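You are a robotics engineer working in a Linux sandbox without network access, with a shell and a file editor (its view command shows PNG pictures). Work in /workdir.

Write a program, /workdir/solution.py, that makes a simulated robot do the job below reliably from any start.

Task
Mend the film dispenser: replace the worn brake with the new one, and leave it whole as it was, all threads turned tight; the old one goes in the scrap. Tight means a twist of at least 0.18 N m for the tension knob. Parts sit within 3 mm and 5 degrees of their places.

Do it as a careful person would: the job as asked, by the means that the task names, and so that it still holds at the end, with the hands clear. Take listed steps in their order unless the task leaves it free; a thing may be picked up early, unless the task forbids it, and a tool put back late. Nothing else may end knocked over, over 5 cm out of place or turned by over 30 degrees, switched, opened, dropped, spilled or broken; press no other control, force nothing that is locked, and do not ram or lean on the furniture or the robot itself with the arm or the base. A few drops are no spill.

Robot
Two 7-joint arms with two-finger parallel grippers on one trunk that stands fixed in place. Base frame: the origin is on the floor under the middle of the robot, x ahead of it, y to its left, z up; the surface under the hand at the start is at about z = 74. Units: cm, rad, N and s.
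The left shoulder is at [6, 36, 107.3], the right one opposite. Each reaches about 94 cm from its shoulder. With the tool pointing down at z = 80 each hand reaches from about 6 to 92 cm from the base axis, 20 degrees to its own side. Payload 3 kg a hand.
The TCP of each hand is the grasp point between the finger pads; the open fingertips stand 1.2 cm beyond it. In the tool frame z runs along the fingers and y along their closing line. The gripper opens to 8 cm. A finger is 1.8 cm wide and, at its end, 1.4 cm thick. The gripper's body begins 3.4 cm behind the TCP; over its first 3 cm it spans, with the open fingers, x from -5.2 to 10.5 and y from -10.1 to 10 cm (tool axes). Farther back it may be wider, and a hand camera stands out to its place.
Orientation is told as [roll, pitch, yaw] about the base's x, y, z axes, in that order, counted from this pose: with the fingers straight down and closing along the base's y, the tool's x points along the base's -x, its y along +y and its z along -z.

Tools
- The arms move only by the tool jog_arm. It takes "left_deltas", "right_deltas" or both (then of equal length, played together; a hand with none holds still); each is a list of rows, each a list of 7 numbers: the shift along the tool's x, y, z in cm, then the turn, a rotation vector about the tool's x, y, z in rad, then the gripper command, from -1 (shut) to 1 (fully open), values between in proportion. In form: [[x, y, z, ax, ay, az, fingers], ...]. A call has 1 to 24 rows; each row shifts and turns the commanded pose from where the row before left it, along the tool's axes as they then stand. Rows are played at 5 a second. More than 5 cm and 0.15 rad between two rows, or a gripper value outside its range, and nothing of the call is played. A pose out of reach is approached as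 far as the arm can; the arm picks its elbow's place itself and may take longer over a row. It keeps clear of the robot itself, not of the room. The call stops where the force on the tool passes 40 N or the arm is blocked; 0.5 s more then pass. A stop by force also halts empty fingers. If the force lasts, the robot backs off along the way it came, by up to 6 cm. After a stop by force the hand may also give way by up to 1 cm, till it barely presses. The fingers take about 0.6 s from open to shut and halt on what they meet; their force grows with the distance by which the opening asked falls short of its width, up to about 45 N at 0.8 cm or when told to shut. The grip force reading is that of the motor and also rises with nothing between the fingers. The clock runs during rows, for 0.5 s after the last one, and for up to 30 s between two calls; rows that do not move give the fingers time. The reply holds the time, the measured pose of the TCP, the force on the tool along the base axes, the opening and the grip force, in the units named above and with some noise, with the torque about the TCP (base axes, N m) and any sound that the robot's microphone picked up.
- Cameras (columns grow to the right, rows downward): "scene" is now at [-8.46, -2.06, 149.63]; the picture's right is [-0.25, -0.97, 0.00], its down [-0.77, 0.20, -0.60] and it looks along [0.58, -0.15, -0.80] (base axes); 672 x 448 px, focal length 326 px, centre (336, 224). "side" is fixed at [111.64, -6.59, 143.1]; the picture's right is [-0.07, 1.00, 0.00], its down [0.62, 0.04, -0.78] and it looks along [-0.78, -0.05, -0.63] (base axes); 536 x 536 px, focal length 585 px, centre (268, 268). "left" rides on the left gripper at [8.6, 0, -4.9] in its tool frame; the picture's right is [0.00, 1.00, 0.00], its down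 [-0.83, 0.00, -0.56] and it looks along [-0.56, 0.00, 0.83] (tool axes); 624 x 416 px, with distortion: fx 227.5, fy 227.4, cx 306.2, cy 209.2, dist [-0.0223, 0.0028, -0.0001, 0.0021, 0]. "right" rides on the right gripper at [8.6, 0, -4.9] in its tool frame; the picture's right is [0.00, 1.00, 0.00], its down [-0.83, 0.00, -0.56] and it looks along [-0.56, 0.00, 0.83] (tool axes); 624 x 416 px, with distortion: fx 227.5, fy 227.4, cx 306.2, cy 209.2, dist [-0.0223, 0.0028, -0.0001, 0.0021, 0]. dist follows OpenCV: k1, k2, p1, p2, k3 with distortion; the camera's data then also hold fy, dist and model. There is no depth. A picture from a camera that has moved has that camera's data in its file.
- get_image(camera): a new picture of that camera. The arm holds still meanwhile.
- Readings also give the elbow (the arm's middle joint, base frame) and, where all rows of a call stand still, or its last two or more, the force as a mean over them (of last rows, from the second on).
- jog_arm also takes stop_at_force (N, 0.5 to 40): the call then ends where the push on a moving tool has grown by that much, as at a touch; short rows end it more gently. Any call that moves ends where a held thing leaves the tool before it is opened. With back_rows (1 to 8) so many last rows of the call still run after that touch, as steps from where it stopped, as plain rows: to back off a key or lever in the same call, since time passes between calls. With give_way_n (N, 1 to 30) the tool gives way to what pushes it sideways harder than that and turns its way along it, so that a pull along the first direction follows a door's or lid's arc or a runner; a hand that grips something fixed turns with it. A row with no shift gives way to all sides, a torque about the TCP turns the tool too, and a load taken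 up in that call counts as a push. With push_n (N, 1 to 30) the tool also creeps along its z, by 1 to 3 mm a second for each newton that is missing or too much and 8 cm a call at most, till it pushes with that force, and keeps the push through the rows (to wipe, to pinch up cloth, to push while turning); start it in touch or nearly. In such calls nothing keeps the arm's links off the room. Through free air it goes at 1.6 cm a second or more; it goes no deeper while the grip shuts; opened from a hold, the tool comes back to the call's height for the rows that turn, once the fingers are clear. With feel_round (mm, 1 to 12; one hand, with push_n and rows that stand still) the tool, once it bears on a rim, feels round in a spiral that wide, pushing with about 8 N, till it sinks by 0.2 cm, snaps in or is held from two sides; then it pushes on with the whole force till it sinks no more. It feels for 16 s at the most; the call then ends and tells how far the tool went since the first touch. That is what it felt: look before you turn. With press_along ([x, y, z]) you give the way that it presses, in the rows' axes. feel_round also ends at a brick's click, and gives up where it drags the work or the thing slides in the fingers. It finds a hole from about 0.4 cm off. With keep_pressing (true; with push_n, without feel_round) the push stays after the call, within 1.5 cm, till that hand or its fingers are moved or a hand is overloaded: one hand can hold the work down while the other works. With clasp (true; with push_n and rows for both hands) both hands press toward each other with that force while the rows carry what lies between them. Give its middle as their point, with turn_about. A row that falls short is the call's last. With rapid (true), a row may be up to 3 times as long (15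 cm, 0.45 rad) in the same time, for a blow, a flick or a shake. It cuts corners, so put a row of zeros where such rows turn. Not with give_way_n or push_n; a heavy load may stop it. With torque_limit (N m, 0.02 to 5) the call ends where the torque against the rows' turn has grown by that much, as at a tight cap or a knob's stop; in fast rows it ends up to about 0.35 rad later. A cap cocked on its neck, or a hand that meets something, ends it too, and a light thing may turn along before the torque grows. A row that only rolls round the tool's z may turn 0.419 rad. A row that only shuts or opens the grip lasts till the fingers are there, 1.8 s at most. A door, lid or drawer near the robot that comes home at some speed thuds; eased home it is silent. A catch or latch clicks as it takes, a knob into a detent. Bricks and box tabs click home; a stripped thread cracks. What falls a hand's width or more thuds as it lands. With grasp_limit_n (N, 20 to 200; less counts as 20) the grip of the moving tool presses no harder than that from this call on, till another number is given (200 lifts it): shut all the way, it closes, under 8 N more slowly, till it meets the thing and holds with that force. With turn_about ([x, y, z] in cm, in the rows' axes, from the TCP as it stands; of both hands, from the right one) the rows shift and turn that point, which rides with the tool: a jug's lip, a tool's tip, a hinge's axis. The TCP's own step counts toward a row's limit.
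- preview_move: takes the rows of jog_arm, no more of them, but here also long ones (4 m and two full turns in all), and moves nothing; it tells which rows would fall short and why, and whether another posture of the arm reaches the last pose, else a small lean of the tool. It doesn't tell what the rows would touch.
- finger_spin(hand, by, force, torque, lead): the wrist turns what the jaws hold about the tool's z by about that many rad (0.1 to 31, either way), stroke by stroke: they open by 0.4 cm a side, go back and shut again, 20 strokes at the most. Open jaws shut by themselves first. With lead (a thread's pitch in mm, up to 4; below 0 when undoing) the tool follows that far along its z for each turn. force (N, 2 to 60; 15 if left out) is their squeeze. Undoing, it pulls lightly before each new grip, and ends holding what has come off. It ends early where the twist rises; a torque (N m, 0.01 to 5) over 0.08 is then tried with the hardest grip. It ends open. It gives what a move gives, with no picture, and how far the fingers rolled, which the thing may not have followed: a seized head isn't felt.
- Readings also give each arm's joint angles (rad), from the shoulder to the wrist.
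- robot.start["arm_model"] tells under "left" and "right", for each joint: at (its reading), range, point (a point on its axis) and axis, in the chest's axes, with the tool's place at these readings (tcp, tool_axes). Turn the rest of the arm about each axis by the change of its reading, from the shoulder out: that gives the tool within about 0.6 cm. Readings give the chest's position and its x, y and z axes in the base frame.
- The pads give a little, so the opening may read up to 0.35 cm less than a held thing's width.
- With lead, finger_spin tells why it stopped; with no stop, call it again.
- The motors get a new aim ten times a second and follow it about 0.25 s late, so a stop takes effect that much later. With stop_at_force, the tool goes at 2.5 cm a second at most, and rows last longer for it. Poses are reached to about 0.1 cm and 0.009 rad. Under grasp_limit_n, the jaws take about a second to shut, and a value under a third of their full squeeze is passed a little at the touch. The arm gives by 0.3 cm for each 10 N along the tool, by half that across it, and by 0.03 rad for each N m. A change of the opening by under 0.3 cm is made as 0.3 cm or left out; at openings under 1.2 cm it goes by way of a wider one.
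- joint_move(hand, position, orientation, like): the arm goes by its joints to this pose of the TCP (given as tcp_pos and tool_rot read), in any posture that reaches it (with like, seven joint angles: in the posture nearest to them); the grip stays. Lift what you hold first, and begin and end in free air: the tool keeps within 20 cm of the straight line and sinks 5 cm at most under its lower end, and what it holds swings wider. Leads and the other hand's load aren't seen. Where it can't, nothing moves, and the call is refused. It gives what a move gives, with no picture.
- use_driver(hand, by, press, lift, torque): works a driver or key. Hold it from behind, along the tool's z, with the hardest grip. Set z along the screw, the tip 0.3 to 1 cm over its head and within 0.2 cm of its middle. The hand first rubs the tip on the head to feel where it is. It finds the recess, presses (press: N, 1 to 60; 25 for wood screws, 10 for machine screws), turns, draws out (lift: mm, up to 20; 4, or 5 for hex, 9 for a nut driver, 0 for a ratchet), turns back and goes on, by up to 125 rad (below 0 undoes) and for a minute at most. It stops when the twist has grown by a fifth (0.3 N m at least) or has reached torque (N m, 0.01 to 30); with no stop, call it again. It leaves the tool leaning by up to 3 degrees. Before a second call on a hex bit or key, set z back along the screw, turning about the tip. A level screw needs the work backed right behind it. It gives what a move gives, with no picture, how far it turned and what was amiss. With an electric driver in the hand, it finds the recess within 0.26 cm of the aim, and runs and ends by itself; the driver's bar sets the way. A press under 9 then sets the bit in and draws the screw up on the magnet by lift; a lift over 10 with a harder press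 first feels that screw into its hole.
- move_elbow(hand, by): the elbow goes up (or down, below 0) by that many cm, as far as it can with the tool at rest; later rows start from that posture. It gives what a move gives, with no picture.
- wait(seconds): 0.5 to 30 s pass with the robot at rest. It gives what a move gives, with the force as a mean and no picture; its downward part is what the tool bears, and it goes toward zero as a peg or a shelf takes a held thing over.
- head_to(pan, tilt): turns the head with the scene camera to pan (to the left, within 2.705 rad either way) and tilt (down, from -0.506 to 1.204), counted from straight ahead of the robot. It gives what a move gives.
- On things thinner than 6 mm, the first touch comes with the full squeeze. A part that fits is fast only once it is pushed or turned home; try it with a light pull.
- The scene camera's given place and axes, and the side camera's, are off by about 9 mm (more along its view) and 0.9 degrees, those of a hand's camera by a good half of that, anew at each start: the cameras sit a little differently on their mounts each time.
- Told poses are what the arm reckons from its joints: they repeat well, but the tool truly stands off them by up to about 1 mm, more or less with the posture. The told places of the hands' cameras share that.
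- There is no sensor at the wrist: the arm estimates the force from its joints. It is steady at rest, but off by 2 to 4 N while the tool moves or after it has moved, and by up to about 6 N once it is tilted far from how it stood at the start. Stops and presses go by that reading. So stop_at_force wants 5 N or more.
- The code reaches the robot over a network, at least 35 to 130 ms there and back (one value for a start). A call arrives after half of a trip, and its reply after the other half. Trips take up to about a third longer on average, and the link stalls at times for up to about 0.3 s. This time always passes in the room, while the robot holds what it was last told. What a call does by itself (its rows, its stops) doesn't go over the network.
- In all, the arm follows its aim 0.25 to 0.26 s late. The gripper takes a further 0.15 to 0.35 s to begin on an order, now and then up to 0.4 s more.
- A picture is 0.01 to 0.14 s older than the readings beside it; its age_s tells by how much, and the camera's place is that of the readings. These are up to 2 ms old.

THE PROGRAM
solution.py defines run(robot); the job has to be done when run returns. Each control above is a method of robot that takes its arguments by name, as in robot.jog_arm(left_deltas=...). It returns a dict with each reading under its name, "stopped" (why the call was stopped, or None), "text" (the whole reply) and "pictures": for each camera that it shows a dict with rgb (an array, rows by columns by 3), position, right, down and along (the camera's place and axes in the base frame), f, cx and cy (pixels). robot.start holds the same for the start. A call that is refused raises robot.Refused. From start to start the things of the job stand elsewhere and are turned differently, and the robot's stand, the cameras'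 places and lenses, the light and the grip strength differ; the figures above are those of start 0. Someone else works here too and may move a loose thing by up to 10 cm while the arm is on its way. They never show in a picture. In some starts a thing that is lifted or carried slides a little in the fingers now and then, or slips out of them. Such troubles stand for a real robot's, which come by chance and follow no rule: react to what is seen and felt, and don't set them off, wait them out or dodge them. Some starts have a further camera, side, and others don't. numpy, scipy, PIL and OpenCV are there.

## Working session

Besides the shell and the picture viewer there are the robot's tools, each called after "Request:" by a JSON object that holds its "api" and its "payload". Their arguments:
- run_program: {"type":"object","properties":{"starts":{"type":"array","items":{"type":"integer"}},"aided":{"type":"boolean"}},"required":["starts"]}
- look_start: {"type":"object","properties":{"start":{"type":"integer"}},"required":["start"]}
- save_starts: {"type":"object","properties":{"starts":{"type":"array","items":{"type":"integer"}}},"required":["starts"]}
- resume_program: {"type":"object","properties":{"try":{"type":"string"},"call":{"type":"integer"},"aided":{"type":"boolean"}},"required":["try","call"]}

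Start 0 reads:
clock: 0.0
left_tcp_pos: [53.27, 11.87, 112.53]
left_tool_rot: [0.0, 0.0, 0.0]
left_force: [-0.1, 0.0, 0.1]
left_wrist_torque: [-0.01, -0.01, 0.01]
left_gripper_width: 8.0
left_grasp_force: 0.0
left_joint angles: [0.375, -0.086, 0.093, 2.028, 0.009, 1.199, 0.466]
left_elbow: [10.79, 33.29, 139.51]
right_tcp_pos: [51.12, -36.3, 105.65]
right_tool_rot: [0.0, 0.0, 0.002]
right_force: [0.0, 0.0, 0.0]
right_wrist_torque: [0.0, 0.0, 0.0]
right_gripper_width: 8.0
right_grasp_force: 0.2
right_joint angles: [-0.028, -0.272, 0.021, 2.409, 0.007, 1.005, -0.014]
right_elbow: [5.51, -35.79, 140.0]
chest position: [0.0, 0.0, 107.29]
chest axes: [[1.0, 0.0004, 0.0], [-0.0004, 1.0, 0.0], [0.0, 0.0, 1.0]]
head pan, tilt: [-0.253, 0.922]
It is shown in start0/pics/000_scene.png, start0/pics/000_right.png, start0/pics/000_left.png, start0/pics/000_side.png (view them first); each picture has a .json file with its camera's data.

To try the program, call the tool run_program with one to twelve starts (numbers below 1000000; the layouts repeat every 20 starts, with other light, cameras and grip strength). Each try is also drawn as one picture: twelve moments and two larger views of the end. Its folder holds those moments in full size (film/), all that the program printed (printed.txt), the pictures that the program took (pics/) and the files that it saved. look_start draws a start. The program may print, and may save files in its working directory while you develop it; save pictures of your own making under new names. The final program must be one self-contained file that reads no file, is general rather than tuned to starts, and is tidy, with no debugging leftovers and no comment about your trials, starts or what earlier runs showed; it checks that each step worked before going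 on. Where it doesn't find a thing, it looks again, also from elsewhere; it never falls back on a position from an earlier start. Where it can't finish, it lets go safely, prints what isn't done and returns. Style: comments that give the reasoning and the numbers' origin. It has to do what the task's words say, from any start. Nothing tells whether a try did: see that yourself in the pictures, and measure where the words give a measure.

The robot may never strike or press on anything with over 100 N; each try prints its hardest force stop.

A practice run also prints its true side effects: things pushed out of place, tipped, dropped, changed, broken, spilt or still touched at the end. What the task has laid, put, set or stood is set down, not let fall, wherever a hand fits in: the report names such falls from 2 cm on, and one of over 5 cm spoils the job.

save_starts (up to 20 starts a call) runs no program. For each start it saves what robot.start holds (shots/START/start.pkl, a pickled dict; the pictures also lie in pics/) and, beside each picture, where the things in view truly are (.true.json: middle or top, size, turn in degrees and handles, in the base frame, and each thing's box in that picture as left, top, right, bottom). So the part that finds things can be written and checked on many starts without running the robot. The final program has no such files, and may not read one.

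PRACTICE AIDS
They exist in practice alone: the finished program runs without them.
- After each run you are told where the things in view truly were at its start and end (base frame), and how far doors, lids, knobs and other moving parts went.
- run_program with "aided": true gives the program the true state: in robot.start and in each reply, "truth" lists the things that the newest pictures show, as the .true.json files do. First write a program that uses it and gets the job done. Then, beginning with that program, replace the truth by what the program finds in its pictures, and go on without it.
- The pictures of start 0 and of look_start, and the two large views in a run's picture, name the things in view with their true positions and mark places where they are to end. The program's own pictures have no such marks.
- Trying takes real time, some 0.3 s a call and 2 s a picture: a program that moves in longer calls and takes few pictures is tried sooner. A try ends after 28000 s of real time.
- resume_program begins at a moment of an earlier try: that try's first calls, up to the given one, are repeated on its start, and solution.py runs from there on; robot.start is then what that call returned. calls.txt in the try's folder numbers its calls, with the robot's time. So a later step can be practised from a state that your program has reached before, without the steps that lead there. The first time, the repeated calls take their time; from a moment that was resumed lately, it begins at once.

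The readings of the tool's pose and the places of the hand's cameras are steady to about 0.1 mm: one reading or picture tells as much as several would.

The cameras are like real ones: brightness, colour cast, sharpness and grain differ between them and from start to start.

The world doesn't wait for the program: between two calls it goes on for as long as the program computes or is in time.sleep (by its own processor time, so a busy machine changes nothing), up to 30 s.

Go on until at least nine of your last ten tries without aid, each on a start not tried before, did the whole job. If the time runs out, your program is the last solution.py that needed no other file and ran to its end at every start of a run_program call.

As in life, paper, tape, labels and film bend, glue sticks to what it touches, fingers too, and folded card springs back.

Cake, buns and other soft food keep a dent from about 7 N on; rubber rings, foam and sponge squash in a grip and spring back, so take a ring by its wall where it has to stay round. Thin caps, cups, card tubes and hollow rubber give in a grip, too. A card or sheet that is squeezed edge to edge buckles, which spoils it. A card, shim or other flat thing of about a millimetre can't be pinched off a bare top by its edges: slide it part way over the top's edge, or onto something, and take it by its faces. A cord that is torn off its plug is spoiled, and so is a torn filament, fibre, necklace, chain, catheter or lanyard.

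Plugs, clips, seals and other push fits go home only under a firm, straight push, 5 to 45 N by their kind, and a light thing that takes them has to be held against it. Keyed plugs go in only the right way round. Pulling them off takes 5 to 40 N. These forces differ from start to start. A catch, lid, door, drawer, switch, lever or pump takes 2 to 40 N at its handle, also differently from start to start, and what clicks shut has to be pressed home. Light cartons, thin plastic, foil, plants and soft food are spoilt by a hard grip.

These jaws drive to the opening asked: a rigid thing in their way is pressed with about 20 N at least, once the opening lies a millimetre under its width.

```bash
cd /workdir; ls -laR . | head -50; cat start0/pics/*.json; nproc; free -g; python3 -c "import cv2, scipy, numpy, sys; print(cv2.__version__, scipy.__version__, numpy.__version__, sys.version)"
```

```text
.:
total 16
drwxr-xr-x  4 agent agent 4096 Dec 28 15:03 .
drwxr-xr-x 22 root  root  4096 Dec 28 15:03 ..
drwxr-xr-x  2 agent agent 4096 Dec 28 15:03 pics
drwxr-xr-x  3 agent agent 4096 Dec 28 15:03 start0

./pics:
total 8
drwxr-xr-x 2 agent agent 4096 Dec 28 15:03 .
drwxr-xr-x 4 agent agent 4096 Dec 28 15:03 ..

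./start0:
total 12
drwxr-xr-x 3 agent agent 4096 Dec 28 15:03 .
drwxr-xr-x 4 agent agent 4096 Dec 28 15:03 ..
drwxr-xr-x 2 agent agent 4096 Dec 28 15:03 pics

./start0/pics:
total 1620
drwxr-xr-x 2 agent agent   4096 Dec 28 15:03 .
drwxr-xr-x 3 agent agent   4096 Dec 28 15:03 ..
-rw-r--r-- 1 agent agent    272 Jan  1  1970 000_left.json
-rw-r--r-- 1 agent agent 395361 Jan  1  1970 000_left.png
-rw-r--r-- 1 agent agent    274 Jan  1  1970 000_right.json
-rw-r--r-- 1 agent agent 360184 Jan  1  1970 000_right.png
-rw-r--r-- 1 agent agent    197 Jan  1  1970 000_scene.json
-rw-r--r-- 1 agent agent 505129 Jan  1  1970 000_scene.png
-rw-r--r-- 1 agent agent    196 Jan  1  1970 000_side.json
-rw-r--r-- 1 agent agent 366939 Jan  1  1970 000_side.png
{"position": [44.55, 11.84, 117.47], "right": [-0.0007, 1.0, -0.0006], "down": [0.8266, 0.0009, 0.5628], "along": [0.5628, -0.0001, -0.8266], "f": 227.5, "cx": 306.2, "cy": 209.2, "fy": 227.4, "dist": [-0.0223, 0.0028, -0.0001, 0.0021, 0], "model": "radial", "age_s": 0.1}{"position": [42.61, -36.38, 110.58], "right": [-0.0013, 1.0, -0.0008], "down": [0.8265, 0.0015, 0.5629], "along": [0.5629, 0.0001, -0.8265], "f": 227.5, "cx": 306.2, "cy": 209.2, "fy": 227.4, "dist": [-0.0223, 0.0028, -0.0001, 0.0021, 0], "model": "radial", "age_s": 0.083}{"position": [-8.46, -2.06, 149.63], "right": [-0.2507, -0.9681, 0.0], "down": [-0.7714, 0.1998, -0.6042], "along": [0.5849, -0.1515, -0.7968], "f": 325.8, "cx": 336.0, "cy": 224.0, "age_s": 0.091}{"position": [111.64, -6.59, 143.1], "right": [-0.0693, 0.9976, 0.0], "down": [0.6242, 0.0434, -0.7801], "along": [-0.7782, -0.0541, -0.6257], "f": 584.8, "cx": 268.0, "cy": 268.0, "age_s": 0.095}2
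               total        used        free      shared  buff/cache   available
Mem:               3           0           3           0           0           3
Swap:              0           0           0
4.12.0 1.16.1 2.3.5 3.13.15 (main, Aug  5 2026, 12:25:43) [GCC 15.3.0]
```

View /workdir/start0/pics/000_scene.png

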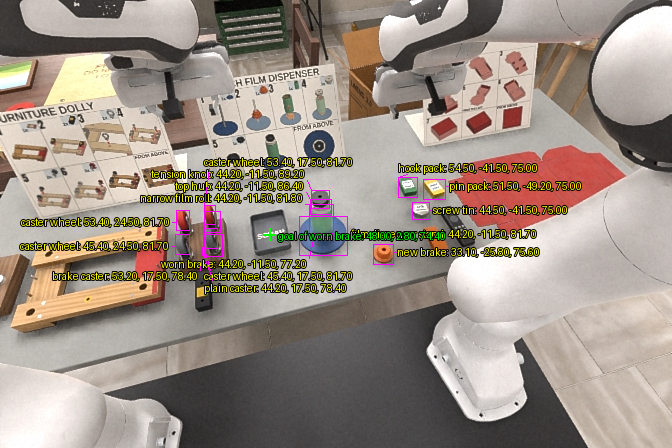

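View /workdir/start0/pics/000_right.png

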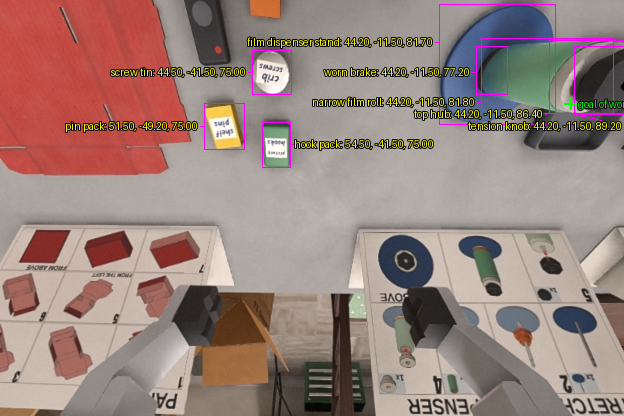

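View /workdir/start0/pics/000_left.png

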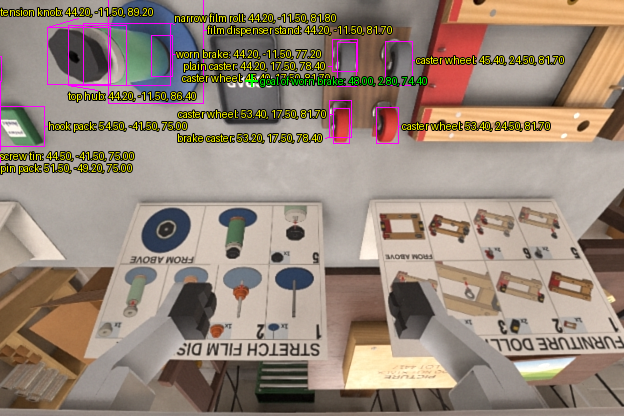

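View /workdir/start0/pics/000_side.png

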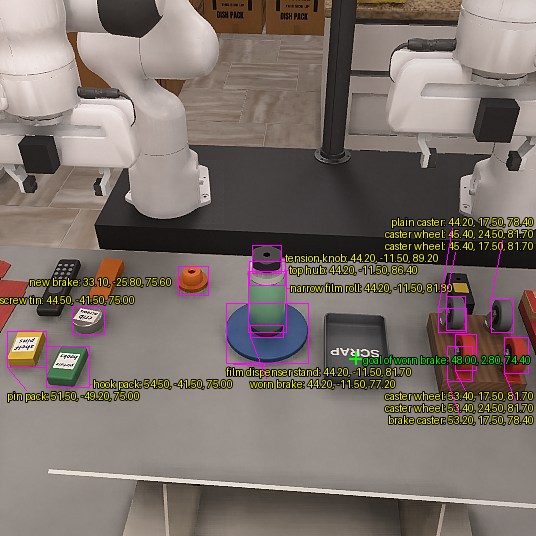

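Request:
{"api": "save_starts", "payload": {"starts": [0,1,2,3,4,5,6,7,8,9,10,11,12,13,14,15,16,17,18,19]}}

```text
shots/0: start.pkl, pics/000_scene.true.json, pics/000_right.true.json, pics/000_left.true.json, pics/000_side.true.json
shots/1: start.pkl, pics/000_scene.true.json, pics/000_right.true.json, pics/000_left.true.json, pics/000_side.true.json
shots/2: start.pkl, pics/000_scene.true.json, pics/000_right.true.json, pics/000_left.true.json, pics/000_side.true.json
shots/3: start.pkl, pics/000_scene.true.json, pics/000_right.true.json, pics/000_left.true.json, pics/000_side.true.json
shots/4: start.pkl, pics/000_scene.true.json, pics/000_right.true.json, pics/000_left.true.json, pics/000_side.true.json
shots/5: start.pkl, pics/000_scene.true.json, pics/000_right.true.json, pics/000_left.true.json, pics/000_side.true.json
shots/6: start.pkl, pics/000_scene.true.json, pics/000_right.true.json, pics/000_left.true.json, pics/000_side.true.json
shots/7: start.pkl, pics/000_scene.true.json, pics/000_right.true.json, pics/000_left.true.json, pics/000_side.true.json
shots/8: start.pkl, pics/000_scene.true.json, pics/000_right.true.json, pics/000_left.true.json, pics/000_side.true.json
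shots/9: start.pkl, pics/000_scene.true.json, pics/000_right.true.json, pics/000_left.true.json, pics/000_side.true.json
shots/10: start.pkl, pics/000_scene.true.json, pics/000_right.true.json, pics/000_left.true.json, pics/000_side.true.json
shots/11: start.pkl, pics/000_scene.true.json, pics/000_right.true.json, pics/000_left.true.json, pics/000_side.true.json
shots/12: start.pkl, pics/000_scene.true.json, pics/000_right.true.json, pics/000_left.true.json, pics/000_side.true.json
shots/13: start.pkl, pics/000_scene.true.json, pics/000_right.true.json, pics/000_left.true.json, pics/000_side.true.json
shots/14: start.pkl, pics/000_scene.true.json, pics/000_right.true.json, pics/000_left.true.json, pics/000_side.true.json
shots/15: start.pkl, pics/000_scene.true.json, pics/000_right.true.json, pics/000_left.true.json, pics/000_side.true.json
shots/16: start.pkl, pics/000_scene.true.json, pics/000_right.true.json, pics/000_left.true.json, pics/000_side.true.json
shots/17: start.pkl, pics/000_scene.true.json, pics/000_right.true.json, pics/000_left.true.json, pics/000_side.true.json
shots/18: start.pkl, pics/000_scene.true.json, pics/000_right.true.json, pics/000_left.true.json, pics/000_side.true.json
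shots/19: start.pkl, pics/000_scene.true.json, pics/000_right.true.json, pics/000_left.true.json, pics/000_side.true.json
```

```bash
cd /workdir; ls -R . | head -80
```

```text
.:
pics
shots
start0

./pics:

./shots:
0
1
10
11
12
13
14
15
16
17
18
19
2
3
4
5
6
7
8
9

./shots/0:
pics
start.pkl

./shots/0/pics:
000_left.json
000_left.png
000_left.true.json
000_right.json
000_right.png
000_right.true.json
000_scene.json
000_scene.png
000_scene.true.json
000_side.json
000_side.png
000_side.true.json

./shots/1:
pics
start.pkl

./shots/1/pics:
000_left.json
000_left.png
000_left.true.json
000_right.json
000_right.png
000_right.true.json
000_scene.json
000_scene.png
000_scene.true.json
000_side.json
000_side.png
000_side.true.json

./shots/10:
pics
start.pkl

./shots/10/pics:
000_left.json
000_left.png
000_left.true.json
000_right.json
000_right.png
000_right.true.json
000_scene.json
000_scene.png
000_scene.true.json
000_side.json
```

```bash
cd /workdir; cat shots/0/pics/000_scene.true.json; echo; python3 -c "
import pickle
d=pickle.load(open('shots/0/start.pkl','rb'))
for k,v in d.items():
    if k=='pictures':
        for c,p in v.items(): print(c,{a:(b.shape if a=='rgb' else b) for a,b in p.items()})
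    else: print(k,repr(v))
"
```

```text
{"time_s": 0.0, "things": [{"name": "film dispenser stand", "centre": [44.2, -11.5, 81.7], "size": [13.6, 13.6, 15.3], "yaw": -90.0, "tilt": 0, "foot_top_z": [74.0, 89.3], "box": [299, 216, 347, 255]}, {"name": "new brake", "centre": [33.1, -25.8, 75.6], "size": [5.4, 5.4, 3.2], "yaw": -121.0, "tilt": 0, "foot_top_z": [74.0, 77.2], "box": [373, 244, 393, 264]}, {"name": "narrow film roll", "centre": [44.2, -11.5, 81.8], "size": [5.8, 5.8, 10.0], "yaw": -90.0, "tilt": 0, "foot_top_z": [76.8, 86.8], "box": [309, 204, 333, 237]}, {"name": "top hub", "centre": [44.2, -11.5, 86.4], "size": [5.4, 5.4, 3.2], "yaw": -90.0, "tilt": 0, "foot_top_z": [84.8, 88.0], "box": [310, 199, 331, 214]}, {"name": "tension knob", "centre": [44.2, -11.5, 89.2], "size": [4.4, 4.4, 2.4], "yaw": -90.0, "tilt": 0, "foot_top_z": [88.0, 90.4], "box": [311, 190, 329, 208]}, {"name": "worn brake", "centre": [44.2, -11.5, 77.2], "size": [5.4, 5.4, 3.2], "yaw": -90.0, "tilt": 0, "foot_top_z": [75.6, 78.8], "box": [313, 233, 332, 239]}, {"name": "scrap", "top": [48.0, 2.8, 74.4], "size": [9.0, 12.0], "yaw": 90.0}, {"name": "hook pack", "centre": [54.5, -41.5, 75.0], "size": [4.2, 6.6, 2.1], "yaw": -92.0, "tilt": 0, "foot_top_z": [74.0, 76.1], "box": [398, 177, 417, 197]}, {"name": "caster wheel", "centre": [53.4, 17.5, 81.7], "moves": "turns", "axis": [0.0, 1.0, 0.0], "pivot": [53.4, 17.5, 81.7], "now": 0.0, "shut_open": [0.0, 360.0], "box": [204, 205, 215, 224]}, {"name": "screw tin", "centre": [44.5, -41.5, 75.0], "size": [5.0, 5.0, 2.1], "yaw": -100.0, "tilt": 0, "foot_top_z": [74.0, 76.1], "box": [412, 202, 429, 219]}, {"name": "caster wheel", "centre": [45.4, 17.5, 81.7], "moves": "turns", "axis": [0.0, 1.0, 0.0], "pivot": [45.4, 17.5, 81.7], "now": -0.0, "shut_open":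 [0.0, 360.0], "box": [204, 228, 217, 248]}, {"name": "pin pack", "centre": [51.5, -49.2, 75.0], "size": [4.0, 6.0, 2.0], "yaw": -84.0, "tilt": 0, "foot_top_z": [74.0, 76.0], "box": [423, 179, 445, 199]}, {"name": "caster wheel", "centre": [53.4, 24.5, 81.7], "moves": "turns", "axis": [0.0, 1.0, 0.0], "pivot": [53.4, 24.5, 81.7], "now": 0.0, "shut_open": [0.0, 360.0], "box": [176, 210, 189, 230]}, {"name": "caster wheel", "centre": [45.4, 24.5, 81.7], "moves": "turns", "axis": [0.0, 1.0, 0.0], "pivot": [45.4, 24.5, 81.7], "now": -0.0, "shut_open": [0.0, 360.0], "box": [175, 234, 189, 254]}, {"name": "brake caster", "centre": [53.2, 17.5, 78.4], "size": [5.6, 3.2, 8.0], "yaw": 0.0, "tilt": 0, "foot_top_z": [74.4, 82.4], "box": [204, 211, 220, 232]}, {"name": "plain caster", "centre": [44.2, 17.5, 78.4], "size": [3.7, 3.2, 8.0], "yaw": 0.0, "tilt": 0, "foot_top_z": [74.4, 82.4], "box": [204, 234, 222, 256]}]}
stopped None
text 'clock: 0.0\nleft_tcp_pos: [53.27, 11.87, 112.53]\nleft_tool_rot: [0.0, 0.0, 0.0]\nleft_force: [-0.1, 0.0, 0.1]\nleft_wrist_torque: [-0.01, -0.01, 0.01]\nleft_gripper_width: 8.0\nleft_grasp_force: 0.0\nleft_joint angles: [0.375, -0.086, 0.093, 2.028, 0.009, 1.199, 0.466]\nleft_elbow: [10.79, 33.29, 139.51]\nright_tcp_pos: [51.12, -36.3, 105.65]\nright_tool_rot: [0.0, 0.0, 0.002]\nright_force: [0.0, 0.0, 0.0]\nright_wrist_torque: [0.0, 0.0, 0.0]\nright_gripper_width: 8.0\nright_grasp_force: 0.2\nright_joint angles: [-0.028, -0.272, 0.021, 2.409, 0.007, 1.005, -0.014]\nright_elbow: [5.51, -35.79, 140.0]\nchest position: [0.0, 0.0, 107.29]\nchest axes: [[1.0, 0.0004, 0.0], [-0.0004, 1.0, 0.0], [0.0, 0.0, 1.0]]\nhead pan, tilt: [-0.253, 0.922]'
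clock 0.0
left_tcp_pos [53.27, 11.87, 112.53]
left_tool_rot [0.0, 0.0, 0.0]
left_force [-0.1, 0.0, 0.1]
left_wrist_torque [-0.01, -0.01, 0.01]
left_gripper_width 8.0
left_grasp_force 0.0
left_joint angles [0.375, -0.086, 0.093, 2.028, 0.009, 1.199, 0.466]
left_elbow [10.79, 33.29, 139.51]
right_tcp_pos [51.12, -36.3, 105.65]
right_tool_rot [0.0, 0.0, 0.002]
right_force [0.0, 0.0, 0.0]
right_wrist_torque [0.0, 0.0, 0.0]
right_gripper_width 8.0
right_grasp_force 0.2
right_joint angles [-0.028, -0.272, 0.021, 2.409, 0.007, 1.005, -0.014]
right_elbow [5.51, -35.79, 140.0]
chest position [0.0, 0.0, 107.29]
chest axes [[1.0, 0.0004, 0.0], [-0.0004, 1.0, 0.0], [0.0, 0.0, 1.0]]
head pan, tilt [-0.253, 0.922]
scene {'position': array([ -8.46,  -2.06, 149.63]), 'right': array([-0.2507, -0.9681,  0.    ]), 'down': array([-0.7714,  0.1998, -0.6042]), 'along': array([ 0.5849, -0.1515, -0.7968]), 'f': 325.8, 'cx': 336.0, 'cy': 224.0, 'age_s': 0.091, 'rgb': (448, 672, 3)}
right {'position': array([ 42.61, -36.38, 110.58]), 'right': array([-1.3e-03,  1.0e+00, -8.0e-04]), 'down': array([0.8265, 0.0015, 0.5629]), 'along': array([ 5.629e-01,  1.000e-04, -8.265e-01]), 'f': 227.5, 'cx': 306.2, 'cy': 209.2, 'fy': 227.4, 'dist': array([-0.0223,  0.0028, -0.0001,  0.0021,  0.    ]), 'model': 'radial', 'age_s': 0.083, 'rgb': (416, 624, 3)}
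left {'position': array([ 44.55,  11.84, 117.47]), 'right': array([-7.e-04,  1.e+00, -6.e-04]), 'down': array([0.8266, 0.0009, 0.5628]), 'along': array([ 5.628e-01, -1.000e-04, -8.266e-01]), 'f': 227.5, 'cx': 306.2, 'cy': 209.2, 'fy': 227.4, 'dist': array([-0.0223,  0.0028, -0.0001,  0.0021,  0.    ]), 'model': 'radial', 'age_s': 0.1, 'rgb': (416, 624, 3)}
side {'position': array([111.64,  -6.59, 143.1 ]), 'right': array([-0.0693,  0.9976,  0.    ]), 'down': array([ 0.6242,  0.0434, -0.7801]), 'along': array([-0.7782, -0.0541, -0.6257]), 'f': 584.8, 'cx': 268.0, 'cy': 268.0, 'age_s': 0.095, 'rgb': (536, 536, 3)}
arm_model {'left': {'at': [0.37577, -0.0857, 0.0932, 2.02807, 0.0082, 1.19922, 0.46583], 'range': [[-2.86234, 2.86234], [-1.72788, 1.72788], [-2.86234, 2.86234], [0.10472, 3.03687], [-2.86234, 2.86234], [-0.57596, 3.12414], [-3.64774, 2.07694]], 'point': [[6.0, 36.0, 0.0], [6.0, 36.0, 0.0], [3.49, 36.99, 31.48], [10.82, 33.27, 32.19], [45.43, 15.81, 25.92], [45.43, 15.81, 25.92], [53.29, 11.86, 15.22]], 'axis': [[0.0, 0.0, -1.0], [0.3671, 0.9302, 0.0], [0.0796, -0.0314, -0.9963], [0.4517, 0.8921, 0.008], [-0.8325, 0.4182, 0.3634], [0.449, 0.8935, 0.0003], [0.0001, -0.0003, 1.0]], 'slides': [False, False, False, False, False, False, False], 'tcp': [53.29, 11.86, 5.22], 'tool_axes': [[-1.0, -0.0001, 0.0001], [-0.0001, 1.0, 0.0003], [-0.0001, 0.0003, -1.0]]}, 'right': {'at': [-0.0288, -0.27192, 0.02094, 2.40821, 0.00663, 1.00548, -0.01326], 'range': [[-2.86234, 2.86234], [-1.72788, 1.72788], [-2.86234, 2.86234], [0.10472, 3.03687], [-2.86234, 2.86234], [-0.57596, 3.12414], [-3.64774, 2.07694]], 'point': [[6.0, -36.0, 0.0], [6.0, -36.0, 0.0], [-2.48, -35.76, 30.44], [5.46, -35.81, 32.65], [42.3, -36.21, 19.04], [42.3, -36.21, 19.04], [51.1, -36.31, 8.34]], 'axis': [[0.0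, 0.0, 1.0], [0.0288, 0.9996, 0.0], [-0.2685, 0.0077, 0.9633], [0.0086, 0.9999, -0.0056], [0.8443, -0.0103, -0.5358], [0.0122, 0.9999, 0.0], [-0.0001, 0.0, -1.0]], 'slides': [False, False, False, False, False, False, False], 'tcp': [51.1, -36.31, -1.66], 'tool_axes': [[-1.0, -0.001, 0.0001], [-0.001, 1.0, 0.0], [-0.0001, 0.0, -1.0]]}}
```

```bash
cd /workdir; mkdir -p v; python3 -c "
import cv2,numpy as np
for g in range(4):
    ims=[]
    for i in range(g*6,min(20,g*6+6)):
        im=cv2.imread(f'shots/{i}/pics/000_scene.png'); print(i,im.shape)
        im=cv2.resize(im,(672,448)); cv2.putText(im,str(i),(5,30),0,1,(0,255,255),2); ims.append(im)
    while len(ims)<6: ims.append(ims[0]*0)
    cv2.imwrite(f'v/scene{g}.png',np.vstack([np.hstack(ims[k:k+2]) for k in (0,2,4)]))
"
```

```text
0 (448, 672, 3)
1 (448, 672, 3)
2 (448, 672, 3)
3 (448, 672, 3)
4 (448, 672, 3)
5 (448, 672, 3)
6 (448, 672, 3)
7 (448, 672, 3)
8 (448, 672, 3)
9 (448, 672, 3)
10 (448, 672, 3)
11 (448, 672, 3)
12 (448, 672, 3)
13 (448, 672, 3)
14 (448, 672, 3)
15 (448, 672, 3)
16 (448, 672, 3)
17 (448, 672, 3)
18 (448, 672, 3)
19 (448, 672, 3)
```

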